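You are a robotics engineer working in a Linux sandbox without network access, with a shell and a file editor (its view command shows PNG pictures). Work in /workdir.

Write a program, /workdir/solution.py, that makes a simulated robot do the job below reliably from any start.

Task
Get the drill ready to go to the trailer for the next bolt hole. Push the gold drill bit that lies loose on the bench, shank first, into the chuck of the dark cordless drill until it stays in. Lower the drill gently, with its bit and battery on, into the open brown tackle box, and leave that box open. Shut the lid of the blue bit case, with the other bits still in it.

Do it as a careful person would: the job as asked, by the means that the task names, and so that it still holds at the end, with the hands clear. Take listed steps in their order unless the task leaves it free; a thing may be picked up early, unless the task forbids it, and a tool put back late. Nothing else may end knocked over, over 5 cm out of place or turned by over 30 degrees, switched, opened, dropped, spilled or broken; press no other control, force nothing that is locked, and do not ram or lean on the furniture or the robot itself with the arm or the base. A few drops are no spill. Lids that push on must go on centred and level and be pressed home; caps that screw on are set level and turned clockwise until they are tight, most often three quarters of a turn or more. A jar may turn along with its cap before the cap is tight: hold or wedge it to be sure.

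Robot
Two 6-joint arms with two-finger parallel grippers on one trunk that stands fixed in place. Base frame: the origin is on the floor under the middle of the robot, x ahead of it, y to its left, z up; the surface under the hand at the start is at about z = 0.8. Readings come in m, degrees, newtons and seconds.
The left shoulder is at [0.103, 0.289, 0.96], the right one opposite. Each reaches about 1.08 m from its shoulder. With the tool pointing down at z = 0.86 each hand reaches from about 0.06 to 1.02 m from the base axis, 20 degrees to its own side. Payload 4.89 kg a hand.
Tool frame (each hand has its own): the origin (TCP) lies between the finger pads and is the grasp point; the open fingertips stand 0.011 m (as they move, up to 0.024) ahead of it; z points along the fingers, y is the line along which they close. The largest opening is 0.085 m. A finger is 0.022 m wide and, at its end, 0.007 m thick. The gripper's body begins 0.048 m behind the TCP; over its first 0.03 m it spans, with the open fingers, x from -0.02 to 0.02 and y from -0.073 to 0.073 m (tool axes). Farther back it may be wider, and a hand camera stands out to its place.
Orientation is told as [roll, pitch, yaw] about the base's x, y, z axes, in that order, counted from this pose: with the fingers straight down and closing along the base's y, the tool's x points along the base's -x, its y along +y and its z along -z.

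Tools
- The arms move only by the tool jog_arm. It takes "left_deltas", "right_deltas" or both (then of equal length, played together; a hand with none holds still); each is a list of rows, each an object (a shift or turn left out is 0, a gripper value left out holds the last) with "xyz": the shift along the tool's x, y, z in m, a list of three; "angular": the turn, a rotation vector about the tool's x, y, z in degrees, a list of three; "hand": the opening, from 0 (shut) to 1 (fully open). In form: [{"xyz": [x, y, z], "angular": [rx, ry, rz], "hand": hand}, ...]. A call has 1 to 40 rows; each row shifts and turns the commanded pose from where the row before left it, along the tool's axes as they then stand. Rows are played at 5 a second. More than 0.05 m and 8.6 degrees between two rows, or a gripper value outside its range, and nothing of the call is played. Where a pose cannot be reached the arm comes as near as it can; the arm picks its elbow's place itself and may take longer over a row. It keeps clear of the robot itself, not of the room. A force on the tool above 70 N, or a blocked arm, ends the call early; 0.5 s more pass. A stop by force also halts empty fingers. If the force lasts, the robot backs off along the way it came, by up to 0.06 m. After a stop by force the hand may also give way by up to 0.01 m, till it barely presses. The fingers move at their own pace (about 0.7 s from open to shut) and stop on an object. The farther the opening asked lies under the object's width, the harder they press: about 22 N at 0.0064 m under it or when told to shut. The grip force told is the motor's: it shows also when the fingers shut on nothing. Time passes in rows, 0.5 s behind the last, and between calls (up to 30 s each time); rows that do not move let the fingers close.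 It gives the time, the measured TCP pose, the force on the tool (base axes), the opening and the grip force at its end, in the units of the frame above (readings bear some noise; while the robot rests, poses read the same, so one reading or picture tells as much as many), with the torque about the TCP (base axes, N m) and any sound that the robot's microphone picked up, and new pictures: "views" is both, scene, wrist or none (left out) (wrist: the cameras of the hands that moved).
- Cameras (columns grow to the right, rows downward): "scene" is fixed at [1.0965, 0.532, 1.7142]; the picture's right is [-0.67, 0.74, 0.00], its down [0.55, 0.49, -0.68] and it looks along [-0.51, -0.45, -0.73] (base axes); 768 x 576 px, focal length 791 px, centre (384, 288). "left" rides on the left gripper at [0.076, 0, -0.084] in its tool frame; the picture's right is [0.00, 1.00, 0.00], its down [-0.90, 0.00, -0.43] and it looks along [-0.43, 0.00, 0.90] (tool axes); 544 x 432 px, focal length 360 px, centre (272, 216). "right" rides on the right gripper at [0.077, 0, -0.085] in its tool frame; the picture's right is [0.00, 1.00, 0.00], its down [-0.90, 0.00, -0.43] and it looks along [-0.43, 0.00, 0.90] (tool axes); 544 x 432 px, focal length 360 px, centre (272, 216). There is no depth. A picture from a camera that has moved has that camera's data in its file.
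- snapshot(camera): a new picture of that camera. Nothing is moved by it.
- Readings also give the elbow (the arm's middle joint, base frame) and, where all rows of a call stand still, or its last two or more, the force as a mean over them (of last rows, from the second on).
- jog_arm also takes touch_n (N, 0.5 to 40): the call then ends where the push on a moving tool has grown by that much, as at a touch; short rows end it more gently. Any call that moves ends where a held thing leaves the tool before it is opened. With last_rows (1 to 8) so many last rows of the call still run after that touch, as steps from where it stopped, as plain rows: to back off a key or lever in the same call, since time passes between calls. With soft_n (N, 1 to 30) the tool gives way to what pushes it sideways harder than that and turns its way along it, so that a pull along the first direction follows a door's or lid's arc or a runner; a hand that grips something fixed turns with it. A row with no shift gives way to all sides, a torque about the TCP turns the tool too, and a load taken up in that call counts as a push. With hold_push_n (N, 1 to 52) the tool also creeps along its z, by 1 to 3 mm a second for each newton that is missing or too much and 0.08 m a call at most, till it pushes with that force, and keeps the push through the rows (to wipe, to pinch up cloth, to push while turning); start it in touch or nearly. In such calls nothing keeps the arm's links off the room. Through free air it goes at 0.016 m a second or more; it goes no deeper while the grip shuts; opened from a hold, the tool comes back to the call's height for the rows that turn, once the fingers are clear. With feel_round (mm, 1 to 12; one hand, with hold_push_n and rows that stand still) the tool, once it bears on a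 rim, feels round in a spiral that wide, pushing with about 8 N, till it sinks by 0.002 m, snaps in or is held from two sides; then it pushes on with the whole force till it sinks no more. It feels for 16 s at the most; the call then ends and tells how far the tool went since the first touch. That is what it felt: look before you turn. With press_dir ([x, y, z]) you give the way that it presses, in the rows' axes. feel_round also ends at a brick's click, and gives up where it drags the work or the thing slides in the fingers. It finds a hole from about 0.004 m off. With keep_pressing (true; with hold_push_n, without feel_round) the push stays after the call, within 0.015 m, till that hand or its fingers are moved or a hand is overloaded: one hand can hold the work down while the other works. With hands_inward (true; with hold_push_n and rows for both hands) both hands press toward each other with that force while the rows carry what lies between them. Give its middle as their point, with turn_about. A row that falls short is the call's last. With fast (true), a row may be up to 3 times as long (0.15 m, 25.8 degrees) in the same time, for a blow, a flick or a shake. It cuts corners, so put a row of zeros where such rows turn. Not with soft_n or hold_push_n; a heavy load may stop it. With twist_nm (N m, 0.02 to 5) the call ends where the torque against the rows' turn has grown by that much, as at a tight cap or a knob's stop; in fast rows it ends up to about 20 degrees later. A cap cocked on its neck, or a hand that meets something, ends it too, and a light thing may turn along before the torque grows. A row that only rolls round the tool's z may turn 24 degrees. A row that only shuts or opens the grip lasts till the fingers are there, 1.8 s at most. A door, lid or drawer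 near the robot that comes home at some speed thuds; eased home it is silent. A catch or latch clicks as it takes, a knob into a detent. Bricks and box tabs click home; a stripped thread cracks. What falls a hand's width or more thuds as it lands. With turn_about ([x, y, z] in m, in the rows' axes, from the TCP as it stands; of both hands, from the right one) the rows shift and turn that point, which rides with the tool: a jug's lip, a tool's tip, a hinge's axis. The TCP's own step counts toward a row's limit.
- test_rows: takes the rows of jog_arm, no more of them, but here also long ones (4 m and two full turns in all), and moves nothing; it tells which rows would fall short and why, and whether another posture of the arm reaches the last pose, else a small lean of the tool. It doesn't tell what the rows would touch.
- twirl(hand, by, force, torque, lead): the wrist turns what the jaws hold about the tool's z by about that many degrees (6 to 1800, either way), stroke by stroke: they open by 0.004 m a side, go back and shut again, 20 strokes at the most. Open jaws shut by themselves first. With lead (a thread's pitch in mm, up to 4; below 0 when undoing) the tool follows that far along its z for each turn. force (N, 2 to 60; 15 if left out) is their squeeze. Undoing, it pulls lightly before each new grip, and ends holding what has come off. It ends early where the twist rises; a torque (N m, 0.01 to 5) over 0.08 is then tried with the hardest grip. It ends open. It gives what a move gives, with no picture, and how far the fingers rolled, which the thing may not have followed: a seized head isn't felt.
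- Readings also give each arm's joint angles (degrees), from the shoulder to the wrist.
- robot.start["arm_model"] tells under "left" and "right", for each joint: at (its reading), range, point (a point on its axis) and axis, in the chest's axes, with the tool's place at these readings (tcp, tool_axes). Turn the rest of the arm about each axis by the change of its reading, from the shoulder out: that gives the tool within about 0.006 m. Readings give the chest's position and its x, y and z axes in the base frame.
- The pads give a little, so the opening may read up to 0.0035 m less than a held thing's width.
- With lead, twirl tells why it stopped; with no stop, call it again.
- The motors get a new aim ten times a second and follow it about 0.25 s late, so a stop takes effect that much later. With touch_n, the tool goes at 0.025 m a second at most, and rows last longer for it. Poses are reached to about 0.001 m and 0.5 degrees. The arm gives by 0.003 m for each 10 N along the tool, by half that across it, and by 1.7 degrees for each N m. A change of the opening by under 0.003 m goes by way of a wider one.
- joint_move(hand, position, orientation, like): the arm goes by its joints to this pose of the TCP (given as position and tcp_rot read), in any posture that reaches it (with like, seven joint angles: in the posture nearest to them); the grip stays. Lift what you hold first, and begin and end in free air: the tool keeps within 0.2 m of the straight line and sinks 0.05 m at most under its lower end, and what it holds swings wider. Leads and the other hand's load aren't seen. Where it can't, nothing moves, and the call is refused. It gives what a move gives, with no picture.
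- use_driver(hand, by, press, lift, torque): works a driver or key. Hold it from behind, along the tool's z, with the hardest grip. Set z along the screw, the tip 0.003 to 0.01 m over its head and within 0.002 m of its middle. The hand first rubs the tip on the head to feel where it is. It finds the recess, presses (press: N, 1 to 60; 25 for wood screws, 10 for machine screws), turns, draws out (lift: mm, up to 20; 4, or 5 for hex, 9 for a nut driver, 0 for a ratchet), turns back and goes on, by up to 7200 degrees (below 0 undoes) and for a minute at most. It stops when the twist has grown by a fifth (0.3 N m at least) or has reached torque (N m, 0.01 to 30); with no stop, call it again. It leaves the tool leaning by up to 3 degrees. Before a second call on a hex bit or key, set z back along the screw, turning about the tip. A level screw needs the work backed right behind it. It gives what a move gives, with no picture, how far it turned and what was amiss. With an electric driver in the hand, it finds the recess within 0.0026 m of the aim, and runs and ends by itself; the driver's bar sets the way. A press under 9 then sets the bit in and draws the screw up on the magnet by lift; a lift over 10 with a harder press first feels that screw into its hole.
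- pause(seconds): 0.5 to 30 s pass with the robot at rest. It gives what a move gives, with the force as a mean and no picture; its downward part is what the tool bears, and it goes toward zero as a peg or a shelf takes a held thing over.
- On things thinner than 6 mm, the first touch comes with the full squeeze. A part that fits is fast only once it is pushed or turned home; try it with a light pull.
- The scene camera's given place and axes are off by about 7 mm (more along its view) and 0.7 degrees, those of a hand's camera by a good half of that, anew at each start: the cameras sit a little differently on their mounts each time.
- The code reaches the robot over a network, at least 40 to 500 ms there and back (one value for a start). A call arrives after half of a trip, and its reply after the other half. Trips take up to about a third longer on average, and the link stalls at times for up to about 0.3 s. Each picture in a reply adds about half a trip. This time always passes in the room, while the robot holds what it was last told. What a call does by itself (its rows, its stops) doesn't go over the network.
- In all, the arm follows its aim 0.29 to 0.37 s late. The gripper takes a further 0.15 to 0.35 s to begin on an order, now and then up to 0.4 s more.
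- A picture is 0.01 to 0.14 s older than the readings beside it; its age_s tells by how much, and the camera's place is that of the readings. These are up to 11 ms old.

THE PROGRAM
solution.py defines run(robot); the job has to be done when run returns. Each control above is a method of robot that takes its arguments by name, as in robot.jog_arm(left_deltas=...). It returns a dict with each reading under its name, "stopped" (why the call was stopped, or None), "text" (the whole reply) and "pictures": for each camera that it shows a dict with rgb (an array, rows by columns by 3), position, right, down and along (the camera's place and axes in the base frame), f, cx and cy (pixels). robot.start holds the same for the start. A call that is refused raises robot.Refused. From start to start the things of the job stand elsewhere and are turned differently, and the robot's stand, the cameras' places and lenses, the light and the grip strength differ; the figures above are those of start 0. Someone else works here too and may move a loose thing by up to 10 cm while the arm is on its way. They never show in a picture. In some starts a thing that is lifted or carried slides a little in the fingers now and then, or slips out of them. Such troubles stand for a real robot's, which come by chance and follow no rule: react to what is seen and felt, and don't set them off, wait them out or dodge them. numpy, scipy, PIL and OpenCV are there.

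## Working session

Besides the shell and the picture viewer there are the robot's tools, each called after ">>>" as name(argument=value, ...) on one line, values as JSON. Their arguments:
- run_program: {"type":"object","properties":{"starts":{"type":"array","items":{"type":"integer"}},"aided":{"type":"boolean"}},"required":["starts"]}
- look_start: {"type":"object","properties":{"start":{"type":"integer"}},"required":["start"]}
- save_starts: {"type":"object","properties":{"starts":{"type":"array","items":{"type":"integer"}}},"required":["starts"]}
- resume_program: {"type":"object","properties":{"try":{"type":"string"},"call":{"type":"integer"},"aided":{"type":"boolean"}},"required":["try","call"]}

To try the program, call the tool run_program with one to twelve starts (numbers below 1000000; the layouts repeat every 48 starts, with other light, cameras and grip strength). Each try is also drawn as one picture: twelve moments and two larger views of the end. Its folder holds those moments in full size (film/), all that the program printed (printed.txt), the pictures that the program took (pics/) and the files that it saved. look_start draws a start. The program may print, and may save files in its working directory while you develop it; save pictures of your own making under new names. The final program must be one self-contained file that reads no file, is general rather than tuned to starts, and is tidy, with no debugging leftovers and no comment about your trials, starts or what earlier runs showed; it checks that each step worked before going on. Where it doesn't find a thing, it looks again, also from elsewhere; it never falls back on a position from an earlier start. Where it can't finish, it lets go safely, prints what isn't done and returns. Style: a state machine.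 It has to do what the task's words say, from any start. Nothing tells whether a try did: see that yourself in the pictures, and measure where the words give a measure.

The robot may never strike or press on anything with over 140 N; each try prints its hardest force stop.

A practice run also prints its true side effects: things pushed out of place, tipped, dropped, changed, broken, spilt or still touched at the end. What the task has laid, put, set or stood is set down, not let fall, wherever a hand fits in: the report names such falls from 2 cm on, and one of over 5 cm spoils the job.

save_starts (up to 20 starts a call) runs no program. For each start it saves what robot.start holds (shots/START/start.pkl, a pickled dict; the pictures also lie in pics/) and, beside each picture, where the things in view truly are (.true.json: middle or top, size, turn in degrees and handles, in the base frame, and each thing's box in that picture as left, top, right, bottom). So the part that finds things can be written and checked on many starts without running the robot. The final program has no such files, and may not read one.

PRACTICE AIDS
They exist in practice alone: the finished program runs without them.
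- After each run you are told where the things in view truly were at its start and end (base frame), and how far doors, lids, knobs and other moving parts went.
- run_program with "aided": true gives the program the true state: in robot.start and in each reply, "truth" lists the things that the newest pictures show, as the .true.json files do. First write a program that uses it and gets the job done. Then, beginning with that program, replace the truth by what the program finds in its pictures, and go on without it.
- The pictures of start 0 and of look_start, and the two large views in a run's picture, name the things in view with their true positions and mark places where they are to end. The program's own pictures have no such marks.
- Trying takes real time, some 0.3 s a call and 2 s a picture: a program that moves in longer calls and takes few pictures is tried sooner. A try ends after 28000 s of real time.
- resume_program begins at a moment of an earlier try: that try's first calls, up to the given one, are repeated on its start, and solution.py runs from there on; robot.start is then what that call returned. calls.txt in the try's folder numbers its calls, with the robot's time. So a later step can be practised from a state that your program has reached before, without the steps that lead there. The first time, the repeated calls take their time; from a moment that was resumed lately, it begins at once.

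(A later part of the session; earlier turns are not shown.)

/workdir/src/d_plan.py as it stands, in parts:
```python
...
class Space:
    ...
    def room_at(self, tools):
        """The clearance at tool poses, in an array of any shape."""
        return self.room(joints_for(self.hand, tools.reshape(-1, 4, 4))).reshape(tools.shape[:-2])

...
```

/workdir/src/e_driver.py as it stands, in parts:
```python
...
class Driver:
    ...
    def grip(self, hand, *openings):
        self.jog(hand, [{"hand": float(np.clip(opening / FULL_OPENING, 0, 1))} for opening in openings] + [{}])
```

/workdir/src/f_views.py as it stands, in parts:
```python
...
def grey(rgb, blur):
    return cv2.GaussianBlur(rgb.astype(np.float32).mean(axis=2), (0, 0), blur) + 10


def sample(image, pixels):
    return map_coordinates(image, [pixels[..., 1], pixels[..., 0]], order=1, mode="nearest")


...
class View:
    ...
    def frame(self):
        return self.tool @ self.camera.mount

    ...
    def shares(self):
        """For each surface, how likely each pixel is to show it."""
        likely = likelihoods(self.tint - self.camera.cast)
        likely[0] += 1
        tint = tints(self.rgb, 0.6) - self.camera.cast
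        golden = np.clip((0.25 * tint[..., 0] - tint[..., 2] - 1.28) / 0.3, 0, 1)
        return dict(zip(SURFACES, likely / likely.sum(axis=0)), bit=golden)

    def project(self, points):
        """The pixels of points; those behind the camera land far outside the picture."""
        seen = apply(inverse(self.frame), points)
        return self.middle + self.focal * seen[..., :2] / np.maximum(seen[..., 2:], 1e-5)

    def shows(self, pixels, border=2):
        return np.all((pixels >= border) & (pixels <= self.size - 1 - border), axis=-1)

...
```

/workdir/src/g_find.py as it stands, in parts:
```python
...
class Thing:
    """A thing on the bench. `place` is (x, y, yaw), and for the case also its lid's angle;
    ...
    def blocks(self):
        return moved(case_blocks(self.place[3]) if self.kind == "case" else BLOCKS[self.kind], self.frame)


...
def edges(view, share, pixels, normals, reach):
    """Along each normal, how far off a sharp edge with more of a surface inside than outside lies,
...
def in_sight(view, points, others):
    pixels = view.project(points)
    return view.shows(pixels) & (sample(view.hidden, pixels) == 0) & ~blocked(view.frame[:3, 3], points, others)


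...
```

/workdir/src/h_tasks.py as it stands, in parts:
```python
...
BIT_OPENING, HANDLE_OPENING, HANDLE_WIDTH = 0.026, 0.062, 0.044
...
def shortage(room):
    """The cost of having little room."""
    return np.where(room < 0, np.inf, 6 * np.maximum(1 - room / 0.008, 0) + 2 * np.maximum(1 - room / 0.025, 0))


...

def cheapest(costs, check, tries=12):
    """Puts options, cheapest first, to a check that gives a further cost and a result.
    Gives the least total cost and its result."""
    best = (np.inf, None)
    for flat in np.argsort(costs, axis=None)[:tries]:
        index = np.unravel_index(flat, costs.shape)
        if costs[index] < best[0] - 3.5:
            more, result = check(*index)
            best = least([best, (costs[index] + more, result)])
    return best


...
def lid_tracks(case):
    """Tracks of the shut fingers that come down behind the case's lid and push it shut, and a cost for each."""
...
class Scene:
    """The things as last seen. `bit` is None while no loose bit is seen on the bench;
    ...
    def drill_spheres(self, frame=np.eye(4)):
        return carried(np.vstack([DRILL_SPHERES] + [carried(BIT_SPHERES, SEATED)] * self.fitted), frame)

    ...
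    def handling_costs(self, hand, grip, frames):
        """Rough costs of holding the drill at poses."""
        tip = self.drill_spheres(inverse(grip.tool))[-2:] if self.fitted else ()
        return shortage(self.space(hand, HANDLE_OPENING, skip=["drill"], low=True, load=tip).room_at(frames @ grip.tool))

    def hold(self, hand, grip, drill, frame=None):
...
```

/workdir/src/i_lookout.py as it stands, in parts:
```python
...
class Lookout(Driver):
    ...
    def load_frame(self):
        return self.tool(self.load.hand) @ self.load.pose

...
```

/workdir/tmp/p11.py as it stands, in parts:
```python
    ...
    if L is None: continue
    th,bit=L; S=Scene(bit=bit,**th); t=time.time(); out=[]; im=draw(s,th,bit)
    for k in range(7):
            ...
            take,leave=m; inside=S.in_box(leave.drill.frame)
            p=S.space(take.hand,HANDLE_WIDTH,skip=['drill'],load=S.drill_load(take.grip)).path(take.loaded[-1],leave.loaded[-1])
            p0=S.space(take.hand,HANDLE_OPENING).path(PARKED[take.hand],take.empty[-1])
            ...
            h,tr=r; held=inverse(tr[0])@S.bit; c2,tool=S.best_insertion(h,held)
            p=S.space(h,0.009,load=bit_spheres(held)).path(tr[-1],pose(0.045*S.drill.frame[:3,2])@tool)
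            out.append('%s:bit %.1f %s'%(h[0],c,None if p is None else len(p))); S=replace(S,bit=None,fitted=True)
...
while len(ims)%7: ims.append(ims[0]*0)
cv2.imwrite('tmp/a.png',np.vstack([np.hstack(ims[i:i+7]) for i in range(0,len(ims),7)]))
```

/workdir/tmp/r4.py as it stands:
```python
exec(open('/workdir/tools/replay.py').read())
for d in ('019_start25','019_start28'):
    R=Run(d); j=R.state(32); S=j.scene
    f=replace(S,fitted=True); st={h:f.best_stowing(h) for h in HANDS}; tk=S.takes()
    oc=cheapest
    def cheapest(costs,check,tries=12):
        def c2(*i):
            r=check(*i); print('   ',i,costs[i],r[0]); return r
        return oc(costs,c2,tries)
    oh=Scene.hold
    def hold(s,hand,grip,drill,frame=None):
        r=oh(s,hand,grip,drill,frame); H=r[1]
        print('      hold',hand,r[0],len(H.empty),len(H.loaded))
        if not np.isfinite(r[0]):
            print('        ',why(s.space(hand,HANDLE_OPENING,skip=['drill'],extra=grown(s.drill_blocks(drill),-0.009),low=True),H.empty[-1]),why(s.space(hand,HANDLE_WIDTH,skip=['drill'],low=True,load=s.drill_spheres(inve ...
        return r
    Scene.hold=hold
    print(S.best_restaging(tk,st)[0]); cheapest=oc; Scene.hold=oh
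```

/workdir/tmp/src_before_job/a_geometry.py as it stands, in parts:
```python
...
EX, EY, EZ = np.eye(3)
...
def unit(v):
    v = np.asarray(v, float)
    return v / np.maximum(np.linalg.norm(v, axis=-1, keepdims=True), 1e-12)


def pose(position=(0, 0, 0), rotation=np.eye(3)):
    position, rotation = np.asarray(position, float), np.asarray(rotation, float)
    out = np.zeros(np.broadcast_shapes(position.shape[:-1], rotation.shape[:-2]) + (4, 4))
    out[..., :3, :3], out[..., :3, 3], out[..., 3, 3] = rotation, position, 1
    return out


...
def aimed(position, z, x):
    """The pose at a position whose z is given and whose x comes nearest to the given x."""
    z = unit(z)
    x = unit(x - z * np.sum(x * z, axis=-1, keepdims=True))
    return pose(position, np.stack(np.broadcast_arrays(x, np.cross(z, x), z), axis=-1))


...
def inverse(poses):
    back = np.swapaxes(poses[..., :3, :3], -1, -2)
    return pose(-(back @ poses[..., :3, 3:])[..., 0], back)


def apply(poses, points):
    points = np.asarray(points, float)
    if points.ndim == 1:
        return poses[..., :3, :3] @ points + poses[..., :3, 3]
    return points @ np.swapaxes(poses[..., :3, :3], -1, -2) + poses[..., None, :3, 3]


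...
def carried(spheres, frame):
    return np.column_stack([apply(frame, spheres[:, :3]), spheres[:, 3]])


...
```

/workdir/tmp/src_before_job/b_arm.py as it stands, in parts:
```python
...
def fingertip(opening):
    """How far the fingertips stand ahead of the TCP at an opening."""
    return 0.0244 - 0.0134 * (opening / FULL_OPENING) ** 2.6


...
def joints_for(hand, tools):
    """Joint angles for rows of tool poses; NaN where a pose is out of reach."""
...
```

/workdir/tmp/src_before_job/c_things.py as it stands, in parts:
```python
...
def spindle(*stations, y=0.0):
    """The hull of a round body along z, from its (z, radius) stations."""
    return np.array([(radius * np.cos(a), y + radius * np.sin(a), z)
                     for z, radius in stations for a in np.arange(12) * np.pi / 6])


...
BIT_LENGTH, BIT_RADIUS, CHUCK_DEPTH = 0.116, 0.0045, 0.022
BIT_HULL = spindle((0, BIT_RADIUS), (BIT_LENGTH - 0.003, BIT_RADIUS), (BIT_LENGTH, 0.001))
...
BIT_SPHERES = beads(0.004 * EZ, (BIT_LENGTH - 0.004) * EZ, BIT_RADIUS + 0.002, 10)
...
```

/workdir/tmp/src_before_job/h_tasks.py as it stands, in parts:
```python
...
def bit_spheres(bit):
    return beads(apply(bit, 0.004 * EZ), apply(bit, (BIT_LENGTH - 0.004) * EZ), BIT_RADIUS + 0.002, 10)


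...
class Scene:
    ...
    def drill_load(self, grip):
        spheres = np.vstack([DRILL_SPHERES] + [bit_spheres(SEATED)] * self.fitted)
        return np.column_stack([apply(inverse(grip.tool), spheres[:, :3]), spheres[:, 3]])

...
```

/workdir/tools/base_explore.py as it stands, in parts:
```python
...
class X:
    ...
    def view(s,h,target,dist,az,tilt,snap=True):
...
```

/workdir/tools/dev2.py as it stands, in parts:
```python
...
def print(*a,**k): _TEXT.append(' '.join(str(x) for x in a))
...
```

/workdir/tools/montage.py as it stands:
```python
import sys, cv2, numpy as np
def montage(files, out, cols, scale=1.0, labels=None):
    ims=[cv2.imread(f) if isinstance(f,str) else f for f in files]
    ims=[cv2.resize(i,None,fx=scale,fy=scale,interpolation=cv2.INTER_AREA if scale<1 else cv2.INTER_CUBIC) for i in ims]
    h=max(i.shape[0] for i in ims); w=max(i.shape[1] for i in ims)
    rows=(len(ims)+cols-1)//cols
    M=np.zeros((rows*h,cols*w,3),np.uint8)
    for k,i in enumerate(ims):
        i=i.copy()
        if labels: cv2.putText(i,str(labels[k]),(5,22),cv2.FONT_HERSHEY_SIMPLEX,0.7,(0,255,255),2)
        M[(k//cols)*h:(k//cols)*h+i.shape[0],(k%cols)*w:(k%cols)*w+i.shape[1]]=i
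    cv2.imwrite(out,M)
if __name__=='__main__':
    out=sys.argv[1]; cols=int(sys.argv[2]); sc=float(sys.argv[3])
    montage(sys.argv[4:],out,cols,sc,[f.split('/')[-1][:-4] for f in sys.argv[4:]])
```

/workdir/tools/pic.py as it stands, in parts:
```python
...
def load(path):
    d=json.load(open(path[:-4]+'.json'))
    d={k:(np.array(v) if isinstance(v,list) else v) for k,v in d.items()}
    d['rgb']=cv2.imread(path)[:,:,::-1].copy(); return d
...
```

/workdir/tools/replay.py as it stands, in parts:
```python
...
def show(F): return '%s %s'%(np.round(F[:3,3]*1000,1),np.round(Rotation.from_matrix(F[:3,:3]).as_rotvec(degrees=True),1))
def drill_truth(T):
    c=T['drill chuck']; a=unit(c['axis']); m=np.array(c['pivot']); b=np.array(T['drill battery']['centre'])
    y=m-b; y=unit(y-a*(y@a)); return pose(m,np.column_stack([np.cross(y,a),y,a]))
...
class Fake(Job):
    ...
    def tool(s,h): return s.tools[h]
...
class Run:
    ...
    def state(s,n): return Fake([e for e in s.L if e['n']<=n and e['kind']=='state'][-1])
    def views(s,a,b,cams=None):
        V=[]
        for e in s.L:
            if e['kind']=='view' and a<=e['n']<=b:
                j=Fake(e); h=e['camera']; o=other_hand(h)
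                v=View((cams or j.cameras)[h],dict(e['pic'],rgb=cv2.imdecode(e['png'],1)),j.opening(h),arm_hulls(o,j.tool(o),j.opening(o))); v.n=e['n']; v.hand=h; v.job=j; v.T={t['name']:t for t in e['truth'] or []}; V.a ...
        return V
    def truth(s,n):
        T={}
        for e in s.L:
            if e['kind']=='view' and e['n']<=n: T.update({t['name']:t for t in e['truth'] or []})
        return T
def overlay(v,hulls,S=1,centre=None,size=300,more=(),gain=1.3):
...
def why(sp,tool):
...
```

```bash
cd /workdir && python - <<'EOF'
import re
p='src/h_tasks.py'; s=open(p).read()
s=s.replace('''def cheapest(costs, check, tries=12):
    """Puts options, cheapest first, to a check that gives a further cost and a result.
    Gives the least total cost and its result."""
    best = (np.inf, None)
    for flat in np.argsort(costs, axis=None)[:tries]:
        index = np.unravel_index(flat, costs.shape)
        if costs[index] < best[0] - 3.5:
''','''def cheapest(costs, check, tries=12):
    """Puts options, cheapest first, to a check that gives a further cost and a result; it tries more
    of them while none has passed. Gives the least total cost and its result."""
    best = (np.inf, None)
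    for count, flat in enumerate(np.argsort(costs, axis=None)[:5 * tries]):
        index = np.unravel_index(flat, costs.shape)
        if costs[index] < best[0] - 3.5 and (count < tries or np.isinf(best[0])):
''')
s=s.replace('''        tip = self.drill_spheres(inverse(grip.tool))[-2:] if self.fitted else ()
        return shortage(self.space(hand, HANDLE_OPENING, skip=["drill"], low=True, load=tip).room_at(frames @ grip.tool))
''','''        nose = self.drill_spheres(inverse(grip.tool))[[0, -2, -1] if self.fitted else [0]]
        space = self.space(hand, HANDLE_OPENING, skip=["drill"], low=True, load=nose)
        afar = joints_for(hand, frames @ pose(grip.reach * grip.way) @ grip.tool)
        return shortage(np.where(np.isnan(afar).any(axis=1), -1, space.room_at(frames @ grip.tool)))
''')
open(p,'w').write(s)
s=open('tmp/p11.py').read()
s=s.replace("th,bit=L; S=Scene(bit=bit,**th)","th,bit=L; c=apply(bit,0.058*EZ); S=Scene(bit=Thing('bit',(c[0],c[1],135.)),**th)").replace("S.drill_load(take.grip)","S.drill_spheres(inverse(take.grip.tool))").replace("@S.bit;","@S.bit.frame;").replace("bit_spheres(held)","carried(BIT_SPHERES,held)")
s=s.replace("cv2.imwrite('tmp/a.png'","if 0: cv2.imwrite('tmp/a.png'")
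open('tmp/p11.py','w').write(s)
EOF
python tmp/r4.py | grep -v '^  '; (OMP_NUM_THREADS=1 python tmp/p11.py $(seq 0 23) > tmp/o1.txt 2>&1 &  OMP_NUM_THREADS=1 timeout 560 python tmp/p11.py $(seq 24 47) > tmp/o2.txt 2>&1; wait); cat tmp/o1.txt tmp/o2.txt
```

```text
13.033681385075077
12.583583842284511
1 l:bit 12.8 55 l:BOX[98, 75, 87] lid [0.  6.1] 6s
2 l:rest0[83, 24, 87] r:bit 1.0 30 r:BOX[111, 141, 83] lid [0.  1.5] 16s
3 l:rest0[90, 91, 77] l:bit 2.5 79 r:BOX[160, 74, 67] lid [ 0. inf] 16s
4 r:rest0[122, 50, 112] r:bit 0.5 53 l:BOX[77, 64, 96] lid [ 0. inf] 14s
5 l:rest0[96, 22, 86] r:bit 1.0 41 r:BOX[114, 71, 66] lid [ 0. inf] 14s
6 l:rest0[97, 18, 85] l:bit 5.9 52 r:BOX[146, 88, 65] lid [ 0. inf] 21s
7 r:bit 7.9 65 r:BOX[91, 60, 67] lid [ 0. inf] 5s
8 l:bit 5.4 64 r:BOX[106, 53, 74] lid [0. 2.] 5s
9 r:rest0[104, 28, 116] r:bit 1.1 50 r:BOX[114, 119, 79] lid [ 0. inf] 12s
10 r:bit 1.0 100 r:BOX[90, 44, 77] lid [0.  2.1] 5s
11 l:rest0[77, 57, 78] r:bit 1.4 45 r:BOX[127, 70, 74] lid [ 0. inf] 14s
12 l:rest0[89, 11, 77] r:bit 1.2 53 r:BOX[116, 113, 82] lid [ 0. inf] 12s
13 l:rest0[85, 31, 76] r:bit 1.3 49 r:BOX[117, 122, 90] lid [ 0. inf] 10s
15 r:bit 6.4 67 r:BOX[120, 72, 61] lid [ 0. inf] 6s
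16 l:rest0[96, 17, 79] r:bit 0.4 53 r:BOX[112, 49, 72] lid [0.  1.5] 9s
18 l:rest0[94, 30, 88] r:bit 1.3 54 r:BOX[109, 94, 60] lid [ 0. inf] 10s
19 l:rest0[76, 26, 87] r:bit 1.1 46 r:BOX[109, 108, 69] lid [0.  1.5] 13s
20 r:bit 3.2 35 r:BOX[104, 86, 82] lid [ 0. inf] 8s
21 r:bit 0.4 49 r:BOX[80, 40, 83] lid [0.  1.5] 6s
22 l:rest0[85, 30, 90] r:bit 1.3 75 r:BOX[111, 45, 69] lid [0.  1.8] 13s
23 r:bit 1.3 39 r:BOX[86, 46, 92] lid [ 0. inf] 7s
24 l:rest0[71, 62, 84] r:bit 2.3 51 r:BOX[96, 46, 79] lid [ 0. inf] 20s
25 l:rest3[90, 47, 93] r:rest0[118, 50, 109] r:bit 0.4 66 r:BOX[114, 40, 93] lid [0.  1.5] 21s
26 l:rest0[82, 13, 77] l:bit 2.6 169 r:BOX[147, 80, 73] lid [ 0. inf] 17s
27 l:rest0[70, 20, 77] r:bit 1.5 45 r:BOX[122, 73, 70] lid [ 0. inf] 12s
28 l:rest3[82, 59, 87] r:rest0[211, 49, 122] r:bit 1.4 58 r:BOX[122, 66, 68] lid [ 0. inf] 20s
29 l:bit 2.7 69 r:BOX[108, 101, 90] lid [ 0. inf] 5s
30 r:rest3[106, 50, 136] l:rest0[104, 46, 75] r:bit 0.9 52 r:BOX[114, 40, 91] lid [ 0. inf] 15s
32 l:bit 11.7 55 l:BOX[73, 70, 92] lid [ 0. inf] 6s
33 l:rest3[93, 55, 104] l:rest0[138, 98, 87] l:bit 5.7 69 r:BOX[117, 80, 67] lid [ 0. inf] 27s
34 r:rest0[90, 26, 100] r:bit 1.0 53 r:BOX[110, 55, 72] lid [0.  1.5] 9s
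35 r:bit 2.5 52 l:BOX[84, 76, 97] lid [0.  1.6] 5s
36 r:rest0[96, 15, 98] r:bit 0.9 33 r:BOX[110, 43, 65] lid [0.  1.5] 10s
37 l:rest0[93, 36, 92] r:bit 1.1 43 r:BOX[106, 43, 74] lid [0. 1.] 14s
38 r:bit 1.6 53 r:BOX[76, 53, 89] lid [0. 1.] 6s
39 r:rest0[92, 15, 81] r:bit 1.1 52 r:BOX[81, 60, 63] lid [0.  1.5] 9s
40 r:bit 0.8 72 r:BOX[85, 66, 80] lid [0.  4.5] 7s
41 l:bit 4.0 73 r:BOX[102, 35, 90] lid [ 0. inf] 9s
42 l:bit 7.9 44 l:BOX[108, 81, 96] lid [0.  4.6] 9s
43 l:bit 2.9 79 r:BOX[119, 102, 89] lid [0.5 inf] 9s
44 l:rest0[106, 17, 93] r:bit 1.5 47 r:BOX[108, 91, 69] lid [ 0. inf] 11s
45 r:bit 1.3 56 l:BOX[82, 84, 94] lid [ 0. inf] 7s
46 r:bit 4.1 50 r:BOX[97, 46, 76] lid [ 0. inf] 6s
47 r:bit 0.8 53 r:BOX[117, 108, 82] lid [ 0. inf] 6s
```

```bash
cd /workdir && cat tmp/r1.py; python - <<'EOF'
exec(open('/workdir/tools/replay.py').read())
R=Run('019_start4'); T=R.truth(140)
for k,v in T.items(): print(k,{a:b for a,b in v.items() if a not in('name',)})
EOF
```

```text
exec(open('/workdir/tools/replay.py').read())
ims=[]
for d,a,b in (('019_start1',60,109),('019_start0',113,154),('019_start3',134,183),('019_start6',139,187)):
    R=Run(d); V=R.views(a,b)[-2:]; j=R.job(b)
    for v in V:
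        H=[apply(v.job.scene.drill.frame,h) for h in DRILL_HULLS[:3]]+[apply(v.job.load_frame(),BIT_HULL)]
        ims.append(cv2.resize(overlay(v,H,1),None,fx=0.75,fy=0.75)); ims.append(overlay(v,H,2 if v.hand==j.load.hand else 3,v.job.scene.drill.frame[:3,3],324))
montage(ims,'tmp/a.png',4)
drill chuck {'centre': [0.647, 0.039, 0.948], 'moves': 'turns', 'axis': [-0.13, 0.29, 0.95], 'pivot': [0.643, 0.047, 0.976], 'now': -0.0, 'shut_open': [0.0, 360.0]}
black cordless drill {'centre': [0.633, 0.07, 0.86], 'size': [0.062, 0.184, 0.156], 'yaw': -155.0, 'tilt': 19, 'foot_top_z': [0.756, 0.963]}
tackle box {'top': [0.909, -0.095, 0.804], 'size': [0.22, 0.26], 'yaw': -123.0}
blue bit case lid {'centre': [0.773, 0.316, 0.888], 'handles': [[0.754, 0.335, 0.959]], 'moves': 'turns', 'axis': [-0.71, -0.71, 0.0], 'pivot': [0.797, 0.292, 0.82], 'now': 112.0, 'shut_open': [0.0, 112.0]}
tackle box lid {'centre': [0.831, -0.215, 1.136], 'handles': [[0.821, -0.23, 1.273]], 'moves': 'turns', 'axis': [0.84, -0.54, 0.0], 'pivot': [0.838, -0.204, 1.005], 'now': 98.0, 'shut_open': [0.0, 98.0]}
drill trigger {'centre': [0.633, 0.069, 0.886], 'handles': [[0.632, 0.072, 0.893]], 'moves': 'slides', 'axis': [0.13, -0.29, -0.95], 'now': -0.0, 'shut_open': [0.0, 0.008]}
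drill battery {'centre': [0.58, 0.185, 0.864], 'size': [0.074, 0.051, 0.117], 'yaw': -155.0, 'tilt': 19, 'foot_top_z': [0.8, 0.927]}
drill clutch ring {'centre': [0.652, 0.028, 0.913], 'handles': [[0.652, 0.028, 0.913]], 'moves': 'turns', 'axis': [-0.13, 0.29, 0.95], 'pivot': [0.652, 0.028, 0.913], 'now': 0.0, 'shut_open': [0.0, 120.0]}
drill direction switch {'centre': [0.639, 0.046, 0.873], 'handles': [[0.662, 0.057, 0.873]], 'moves': 'slides', 'axis': [-0.91, -0.42, 0.0], 'now': 0.005, 'shut_open': [-0.005, 0.005]}
thickest drill bit {'centre': [0.807, 0.203, 0.809], 'size': [0.01, 0.01, 0.12], 'yaw': -135.0, 'tilt': 90, 'foot_top_z': [0.804, 0.814]}
thick drill bit {'centre': [0.83, 0.219, 0.808], 'size': [0.008, 0.008, 0.11], 'yaw': -135.0, 'tilt': 90, 'foot_top_z': [0.804, 0.812]}
blue bit case latch {'centre': [0.88, 0.155, 0.818], 'handles': [[0.885, 0.151, 0.82]], 'moves': 'slides', 'axis': [0.71, 0.71, 0.0], 'now': 0.0, 'shut_open': [0.0, 0.022]}
blue bit case {'centre': [0.846, 0.243, 0.811], 'size': [0.17, 0.146, 0.023], 'yaw': -135.0, 'tilt': 0, 'foot_top_z': [0.8, 0.823]}
medium drill bit {'centre': [0.856, 0.233, 0.807], 'size': [0.006, 0.006, 0.094], 'yaw': -135.0, 'tilt': 90, 'foot_top_z': [0.804, 0.81]}
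thin drill bit {'centre': [0.878, 0.251, 0.806], 'size': [0.005, 0.005, 0.087], 'yaw': -135.0, 'tilt': 90, 'foot_top_z': [0.804, 0.809]}
large drill bit {'centre': [0.632, 0.068, 1.052], 'size': [0.009, 0.009, 0.116], 'yaw': 163.0, 'tilt': 19, 'foot_top_z': [0.995, 1.109]}
thinnest drill bit {'centre': [0.901, 0.267, 0.806], 'size': [0.004, 0.004, 0.077], 'yaw': -135.0, 'tilt': 90, 'foot_top_z': [0.804, 0.808]}
drill speed switch {'centre': [0.673, -0.013, 0.95], 'handles': [[0.674, -0.014, 0.951]], 'moves': 'slides', 'axis': [0.14, -0.29, -0.95], 'now': 0.0, 'shut_open': [0.0, 0.01]}
brown tackle box {'centre': [0.906, -0.099, 0.895], 'size': [0.268, 0.3, 0.19], 'yaw': -123.0, 'tilt': 0, 'foot_top_z': [0.8, 0.99]}
```

```bash
cd /workdir && cat > tmp/ins.py <<'EOF'
def across_in(view, frame):
    """The direction across a frame's z axis that a view sees best."""
    return unit(np.cross(frame[:3, 2], frame[:3, 3] - view.frame[:3, 3]))


def hole_in(view, chuck):
    """Where in the plane of the chuck's mouth a view shows its black hole, and how plainly."""
    middles = np.array(list(itertools.product(np.arange(-24, 25) * 0.0005, np.arange(-24, 25) * 0.0005, [0.001])))
    image = np.log(grey(view.rgb, 0.6))
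    disc, ring = (sample(image, view.project(apply(chuck, middles[:, None] + spindle((0, inner), (0, outer)))))
                  for inner, outer in ((0.0015, 0.0035), (0.0063, 0.008)))
    level = np.median(ring, axis=1, keepdims=True)
    ring = np.minimum(ring, level)
    contrast = ring.mean(axis=1) - ring.std(axis=1) / 2 - disc.mean(axis=1)
    return apply(chuck, middles[contrast.argmax()]), contrast.max()


def shaft_in(view, bit):
    """How far a view shows the bit beside its expected pose at its end, by how much more for each metre
    along it, and how plainly."""
    along, aside = np.linspace(0.006, BIT_LENGTH - 0.01, 40), np.arange(-120, 121) * 0.00025
    points = apply(bit, np.outer(along, EZ))[:, None] + np.outer(aside, across_in(view, bit))
    pixels = view.project(points)
    shown = view.shows(pixels) & (sample(view.hidden, pixels) == 0)
    golden = sample(view.shares["bit"], pixels)
    off = np.abs(aside - aside[:, None])
    kernel = (off < BIT_RADIUS) * 1.0 - 1.5 * ((off >= BIT_RADIUS) & (off < BIT_RADIUS + 0.003))
    bars = (golden @ kernel) / 35 * shown
    first, slope = np.meshgrid(np.arange(-60, 61) * 0.00025, np.arange(-25, 26) * 0.01)
    at = (first[..., None] + slope[..., None] * along - aside[0]) / 0.00025
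    scores = map_coordinates(bars, [np.broadcast_to(np.arange(len(along)), at.shape), at], order=1).mean(axis=-1)
    best = np.unravel_index(np.argmax(scores - 0.3 * slope ** 2), scores.shape)
    return first[best], slope[best], scores[best]
EOF
cat > tmp/r5.py <<'EOF'
exec(open('/workdir/tools/replay.py').read())
exec(open('/workdir/tmp/ins.py').read())
ims=[]
for d in ('019_start0','019_start1','019_start3','019_start4','019_start5','019_start6','018_start2'):
    R=Run(d); st=[e for e in R.L if e['kind']=='state' and e['name']=='insert_bit']
    for e in st[:2]:
        V=R.views(e['n'],e['n']+20)[:2]
        for v in V:
            T=R.truth(v.n); F=drill_truth(T); j=v.job; C=j.scene.drill.frame; B=j.load_frame()
            a=across_in(v,C); ang=np.degrees(np.arccos(unit(v.frame[:3,3]-C[:3,3])@C[:3,2]))
            h,c=hole_in(v,C); f,s,q=shaft_in(v,B); ab=across_in(v,B)
            tb=np.array(T['large drill bit']['centre'])
            print(d,v.n,'own' if v.hand==j.load.hand else 'oth','ang %.0f'%ang,'vis',in_sight(v,C[None,:3,3],[])[0],'hole err %.1f c %.2f'%((h-F[:3,3])@a*1000,c),'shift %.1f'%((h-C[:3,3])@a*1000),'| bit %.1f %.1f deg q %.2f mid err %.1f'%(f*1000,np.degrees(s),q,((apply(B,0.058*EZ)-tb)@ab+f+s*0.058)*1000))
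            B2=aimed(B[:3,3]+f*ab,B[:3,2]+s*ab,B[:3,0])
            ims.append(overlay(v,[apply(B2,BIT_HULL)],2 if v.hand==j.load.hand else 3,apply(C,0.035*EZ),260,[h+spindle((0,0.0048))@C[:3,:3].T]))
montage(ims,'tmp/a.png',6)
EOF
python tmp/r5.py
```

```text
019_start0 118 oth ang 84 vis True hole err -0.8 c 0.17 shift -1.6 | bit -1.2 0.0 deg q 0.27 mid err -1.1
019_start0 120 own ang 87 vis True hole err -11.4 c 0.28 shift -10.6 | bit -0.2 0.0 deg q 0.22 mid err -0.8
019_start0 181 oth ang 83 vis True hole err -1.1 c 0.16 shift -2.0 | bit -0.8 0.6 deg q 0.28 mid err -1.1
019_start0 183 own ang 87 vis True hole err -14.2 c 0.50 shift -13.0 | bit -2.3 1.1 deg q 0.26 mid err -0.5
019_start1 66 oth ang 59 vis True hole err 0.2 c 1.17 shift 1.9 | bit 15.0 -10.3 deg q 0.14 mid err 4.4
019_start1 68 own ang 42 vis True hole err 0.1 c 0.59 shift 1.5 | bit 0.8 -0.6 deg q 0.25 mid err -0.6
019_start1 138 oth ang 51 vis True hole err 1.0 c 0.69 shift 0.8 | bit -4.5 2.9 deg q 0.26 mid err 2.4
019_start1 140 own ang 40 vis True hole err -0.1 c 0.91 shift 1.8 | bit -0.2 0.0 deg q 0.19 mid err -0.6
019_start3 140 oth ang 45 vis True hole err 0.9 c 0.77 shift -0.1 | bit 5.0 -2.9 deg q 0.19 mid err 2.5
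019_start3 142 own ang 84 vis False hole err -0.4 c 0.75 shift -0.0 | bit 0.0 -1.1 deg q 0.22 mid err -1.6
019_start3 211 oth ang 46 vis True hole err 1.0 c 0.79 shift 0.1 | bit 15.0 -9.2 deg q 0.19 mid err 7.6
019_start3 213 own ang 84 vis False hole err -5.0 c -0.00 shift -6.8 | bit 0.5 -0.6 deg q 0.22 mid err -1.2
019_start4 136 oth ang 54 vis True hole err 0.2 c 0.45 shift 3.1 | bit -0.8 0.0 deg q 0.36 mid err -1.4
019_start4 138 own ang 85 vis True hole err -0.4 c 0.38 shift -0.3 | bit -0.8 0.0 deg q 0.58 mid err -0.5
019_start5 132 oth ang 62 vis True hole err -0.7 c 1.27 shift -3.7 | bit -1.5 0.0 deg q 0.32 mid err -1.4
019_start5 134 own ang 81 vis True hole err 0.9 c 0.55 shift 3.4 | bit -0.5 0.0 deg q 0.58 mid err 0.6
019_start6 145 oth ang 50 vis True hole err 0.2 c 0.46 shift -1.8 | bit 1.8 -2.9 deg q 0.22 mid err -1.6
019_start6 147 own ang 33 vis False hole err -1.1 c 0.49 shift 0.5 | bit 1.2 -0.6 deg q 0.33 mid err -0.1
019_start6 249 oth ang 50 vis True hole err 0.0 c 0.33 shift -1.4 | bit 0.8 -0.6 deg q 0.18 mid err 0.2
019_start6 251 own ang 33 vis False hole err -7.7 c 0.23 shift -5.5 | bit -0.5 0.0 deg q 0.23 mid err -1.1
018_start2 142 oth ang 66 vis True hole err -1.5 c 0.79 shift -3.5 | bit 0.8 -0.6 deg q 0.18 mid err -1.3
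018_start2 144 own ang 88 vis True hole err 15.2 c 0.37 shift 14.5 | bit -0.5 0.0 deg q 0.19 mid err -0.3
```

View /workdir/tmp/a.png

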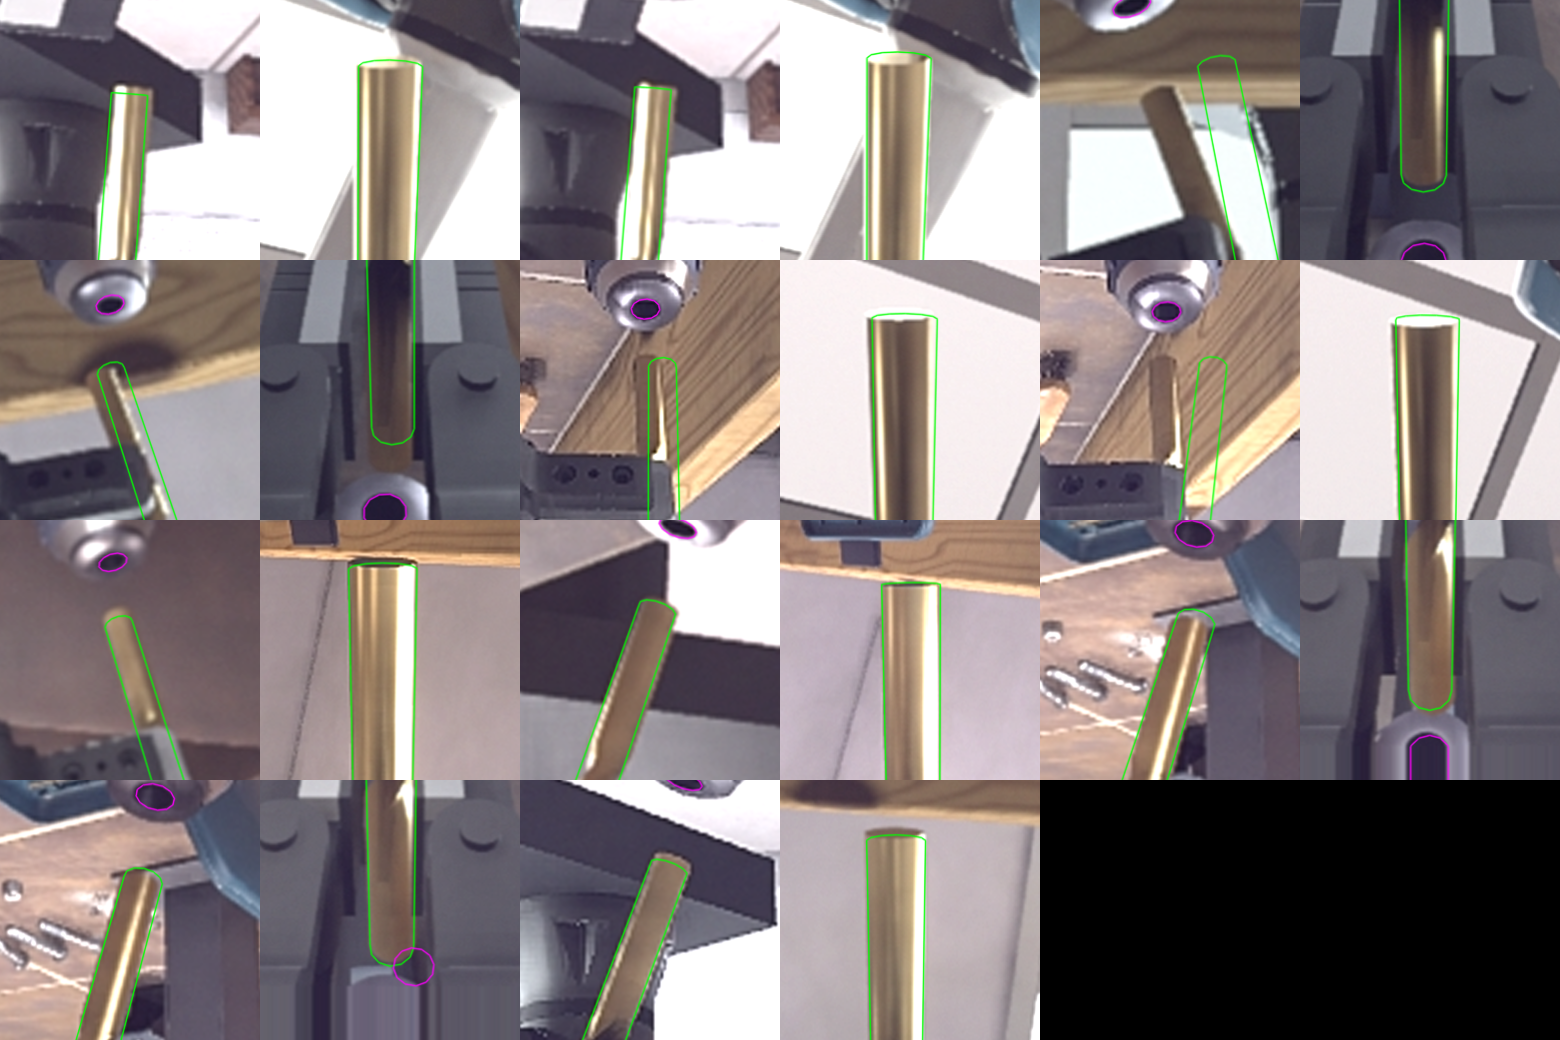

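```bash
cd /workdir && python - <<'EOF'
s=open('tmp/ins.py').read()
a=s.index('def shaft_in')
s=s[:a]+'''def shaft_in(view, bit):
    """How far a view shows the bit beside its expected pose at its end, by how much more for each metre
    along it, and how plainly: the bit is a golden stripe between two edges."""
    step = BIT_RADIUS / 18
    along, aside = np.linspace(0.004, BIT_LENGTH - 0.008, 40), np.arange(-140, 141) * step
    pixels = view.project(apply(bit, np.outer(along, EZ))[:, None] + np.outer(aside, across_in(view, bit)))
    shown = view.shows(pixels) & (sample(view.hidden, pixels) == 0)
    tint = np.stack([sample(view.tint[..., k], pixels) for k in range(3)], axis=-1) * (1, 3, 3)
    sharp = np.linalg.norm(np.gradient(tint, axis=1), axis=-1) / np.linalg.norm(np.gradient(pixels, axis=1), axis=-1)
    edge, golden = sharp / (sharp + 0.05), sample(view.shares["bit"], pixels)
    inside = cv2.blur(golden, (31, 1))
    sides = [np.roll(edge, 18 * side, 1) - WB * np.roll(edge, 30 * side, 1) - WG * np.roll(golden, 26 * side, 1) for side in (-1, 1)]
    stripe = (WI * inside + sum(sides) / 2) * shown
    first, slope = np.meshgrid(np.arange(-60, 61) * step, np.arange(-25, 26) * 0.01)
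    at = (first[..., None] + slope[..., None] * along - aside[0]) / step
    scores = sample(stripe, np.stack(np.broadcast_arrays(at, np.arange(len(along))), axis=-1)).mean(axis=-1)
    best = np.unravel_index(np.argmax(scores - 0.5 * slope ** 2 - 200 * (first + slope * BIT_LENGTH / 2) ** 2), scores.shape)
    return first[best], slope[best], scores[best]
WB,WG,WI=0.5,0.3,0.5
'''
open('tmp/ins.py','w').write(s)
EOF
python tmp/r5.py
```

```text
019_start0 118 oth ang 84 vis True hole err -0.8 c 0.17 shift -1.6 | bit -1.8 1.1 deg q 0.52 mid err -0.4
019_start0 120 own ang 87 vis True hole err -11.4 c 0.28 shift -10.6 | bit 4.5 -2.9 deg q 0.33 mid err 1.0
019_start0 181 oth ang 83 vis True hole err -1.1 c 0.16 shift -2.0 | bit -0.8 1.1 deg q 0.54 mid err -0.6
019_start0 183 own ang 87 vis True hole err -14.2 c 0.50 shift -13.0 | bit -0.8 0.0 deg q 0.41 mid err -0.2
019_start1 66 oth ang 59 vis True hole err 0.2 c 1.17 shift 1.9 | bit -0.2 0.0 deg q 0.51 mid err -0.4
019_start1 68 own ang 42 vis True hole err 0.1 c 0.59 shift 1.5 | bit 0.8 0.0 deg q 0.72 mid err -0.0
019_start1 138 oth ang 51 vis True hole err 1.0 c 0.69 shift 0.8 | bit -7.5 4.6 deg q 0.60 mid err 1.2
019_start1 140 own ang 40 vis True hole err -0.1 c 0.91 shift 1.8 | bit 0.0 0.0 deg q 0.68 mid err -0.4
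019_start3 140 oth ang 45 vis True hole err 0.9 c 0.77 shift -0.1 | bit 15.0 -8.6 deg q 0.48 mid err 6.7
019_start3 142 own ang 84 vis False hole err -0.4 c 0.75 shift -0.0 | bit -0.8 -0.6 deg q 0.73 mid err -1.8
019_start3 211 oth ang 46 vis True hole err 1.0 c 0.79 shift 0.1 | bit 13.8 -8.0 deg q 0.51 mid err 7.5
019_start3 213 own ang 84 vis False hole err -5.0 c -0.00 shift -6.8 | bit -0.2 0.0 deg q 0.72 mid err -1.4
019_start4 136 oth ang 54 vis True hole err 0.2 c 0.45 shift 3.1 | bit -0.5 0.0 deg q 0.60 mid err -1.2
019_start4 138 own ang 85 vis True hole err -0.4 c 0.38 shift -0.3 | bit -1.0 0.0 deg q 0.93 mid err -0.8
019_start5 132 oth ang 62 vis True hole err -0.7 c 1.27 shift -3.7 | bit -1.0 0.0 deg q 0.65 mid err -0.9
019_start5 134 own ang 81 vis True hole err 0.9 c 0.55 shift 3.4 | bit -0.8 0.0 deg q 0.95 mid err 0.4
019_start6 145 oth ang 50 vis True hole err 0.2 c 0.46 shift -1.8 | bit 1.8 -2.9 deg q 0.43 mid err -1.6
019_start6 147 own ang 33 vis False hole err -1.1 c 0.49 shift 0.5 | bit 1.0 0.0 deg q 0.77 mid err 0.2
019_start6 249 oth ang 50 vis True hole err 0.0 c 0.33 shift -1.4 | bit 0.0 0.0 deg q 0.41 mid err 0.0
019_start6 251 own ang 33 vis False hole err -7.7 c 0.23 shift -5.5 | bit -0.2 0.0 deg q 0.73 mid err -0.9
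018_start2 142 oth ang 66 vis True hole err -1.5 c 0.79 shift -3.5 | bit 1.0 -0.6 deg q 0.33 mid err -1.1
018_start2 144 own ang 88 vis True hole err 15.2 c 0.37 shift 14.5 | bit -1.0 1.1 deg q 0.47 mid err 0.4
```

View /workdir/tmp/a.png

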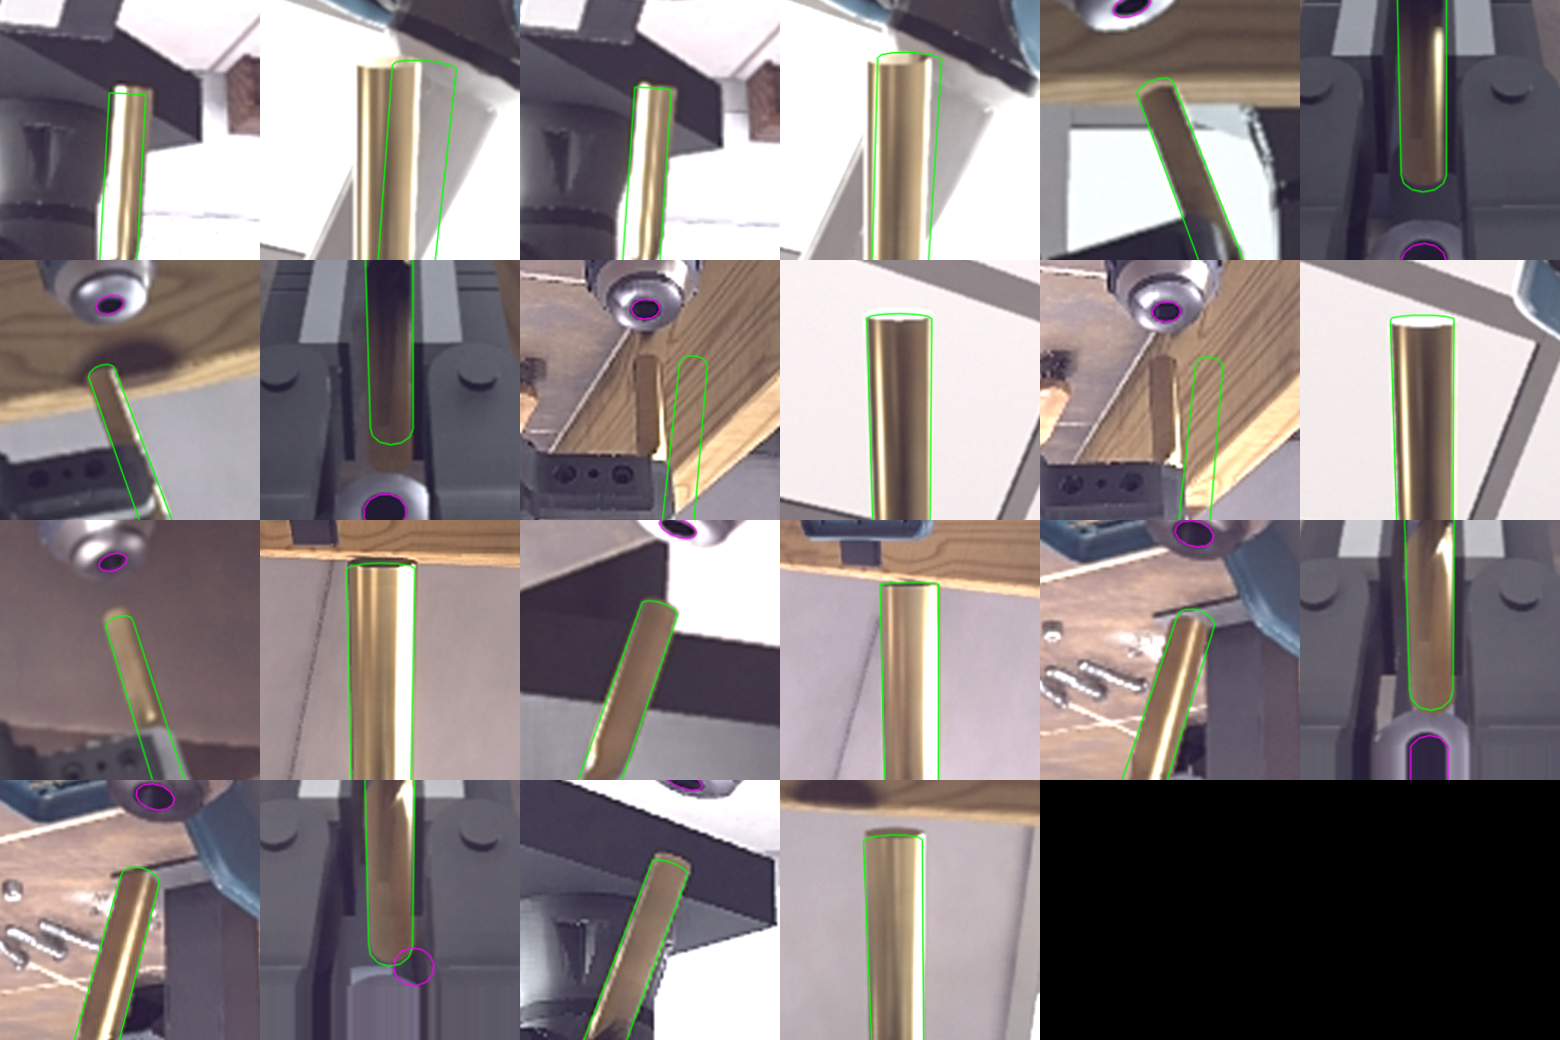

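```bash
cd /workdir && rm -rf tmp/src_v2 && cp -r src tmp/src_v2 && grep -n "shut_case" -A6 runs/019_start5/log.txt | head -24; sed -n '272,284p' runs/019_start5/calls.txt | cut -c1-260; python - <<'EOF'
exec(open('/workdir/tools/replay.py').read())
R=Run('019_start5'); j=R.state(282); S=R.state(271).scene; print(S.case)
t=j.tool('left'); print(show(inverse(S.case.frame)@t@pose(fingertip(0)*EZ)))
print(why(S.space('left',0,skip=['case'],touched=S.case.blocks[:1]),t))
tr,c=lid_tracks(S.case); print(apply(inverse(S.case.frame)@tr[0],fingertip(0)*EZ)*1000)
T=R.truth(300); print(T['blue bit case lid'],T['blue bit case'],T['brown tackle box'],R.truth(280)['blue bit case'])
EOF
```

```text
49:[271] t=563 shut_case
50-   [282] stop: stopped in row 17 (left hand): the force on the tool changed by as much as was asked; the commanded pose now l
51-Setback: stopped in row 17 (left hand): the force on the tool changed by as much as was asked; the commanded pose now lies on the row's line, as far along as the tool got
52-[282] t=588 recover
53-      box [-1.82  0.54] 0.3 | case [-1.45  0.02] lid 112.7/95.9 | drill0 [ 4.3  3.  -5.2] [ 0.3 -0.2 -0.3] | sup 0.64 0.77 0.94 0.00 cpu 0
54-[282] t=588 survey
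55-      box [-1.79  0.94] 0.4 | case [-1.5   0.49] lid 96.5/96.0 | drill0 [ 4.3  3.  -5.2] [ 0.3 -0.2 -0.3] | sup 0.64 0.74 0.93 0.00 cpu 3
--
58:[310] t=638 shut_case
59-   [323] heard: thud
60-   [324] stop: stopped in row 9 (left hand): the force on the tool changed by as much as was asked; the commanded pose now li
61-Setback: the case's lid is not shut
62-[355] t=733 recover
63-      box [-1.41  0.48] 0.5 | case [ 4.29 -0.25] lid 91.0/-0.0 | drill0 [ 4.3  3.  -5.2] [ 0.3 -0.2 -0.3] | sup 0.64 0.80 0.77 0.00 cpu 0
64-[355] t=733 survey
--
68:[380] t=774 shut_case
69-Setback: the case is no longer where it was
70-[400] t=809 recover
71-      box [-1.97  0.04] 0.5 | case [ 103.08 -101.18] lid -0.3/-0.0 | drill0 [ 4.3  3.  -5.2] [ 0.3 -0.2 -0.3] | sup 0.64 0.73 0.94 0.00 cpu 0
72-[400] t=809 survey
73-      box [-1.95  0.63] 0.6 | case [ 104.61 -103.47] lid -0.2/-0.0 | drill0 [ 4.3  3.  -5.2] [ 0.3 -0.2 -0.3] | sup 0.64 0.79 0.95 0.00 cpu 3
74-[427] t=862 decide
--
272 565.2 s jog_arm
273 568.1 s jog_arm
274 571.3 s jog_arm
275 574.4 s jog_arm
276 575.5 s pause
277 575.6 s snapshot
278 576.8 s pause
279 576.9 s snapshot
280 580.5 s jog_arm
281 583.6 s jog_arm
282 587.8 s jog_arm
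283 590.7 s jog_arm
284 593.4 s jog_arm
Thing(kind='case', place=(np.float64(0.7245507369883186), np.float64(0.2920243653099006), np.float64(-44.56662209919027), np.float64(112.67633687002902)), rest=0, support=0.9412035032056941)
[-34.    0.7 938.7] [-179.9   -0.6   -0.3]
[(0.1352, 'hand', 11, 0), (1.0, 'hand', 0, 1)]
[[-104.98   -0.   1015.  ]
 [-104.98   -0.    975.  ]
 [-104.98   -0.    935.  ]
 [  -5.96   -0.    935.  ]
 [   8.18   -0.    933.5 ]
 [  22.03   -0.    930.27]
 [  35.38    0.    925.35]
 [  48.02    0.    918.83]
 [  59.75   -0.    910.8 ]
 [  70.41   -0.    901.38]
 [  79.82    0.    890.72]
 [  87.85   -0.    878.98]
 [  94.37   -0.    866.34]
 [  99.28    0.    852.99]
 [ 102.51   -0.    839.14]
 [ 104.     -0.    825.  ]]
{'name': 'blue bit case lid', 'centre': [0.716, 0.302, 0.895], 'handles': [[0.712, 0.307, 0.971]], 'moves': 'turns', 'axis': [-0.71, -0.71, 0.0], 'pivot': [0.726, 0.292, 0.82], 'now': 96.0, 'shut_open': [0.0, 112.0]} {'name': 'blue bit case', 'centre': [0.776, 0.243, 0.811], 'size': [0.17, 0.146, 0.023], 'yaw': -135.0, 'tilt': 0, 'foot_top_z': [0.8, 0.823]} {'name': 'brown tackle box', 'centre': [0.759, -0.24, 0.895], 'size': [0.268, 0.3, 0.19], 'yaw': 161.0, 'tilt': 0, 'foot_top_z': [0.8, 0.99]} {'name': 'blue bit case', 'centre': [0.776, 0.243, 0.811], 'size': [0.17, 0.146, 0.023], 'yaw': -135.0, 'tilt': 0, 'foot_top_z': [0.8, 0.823]}
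```

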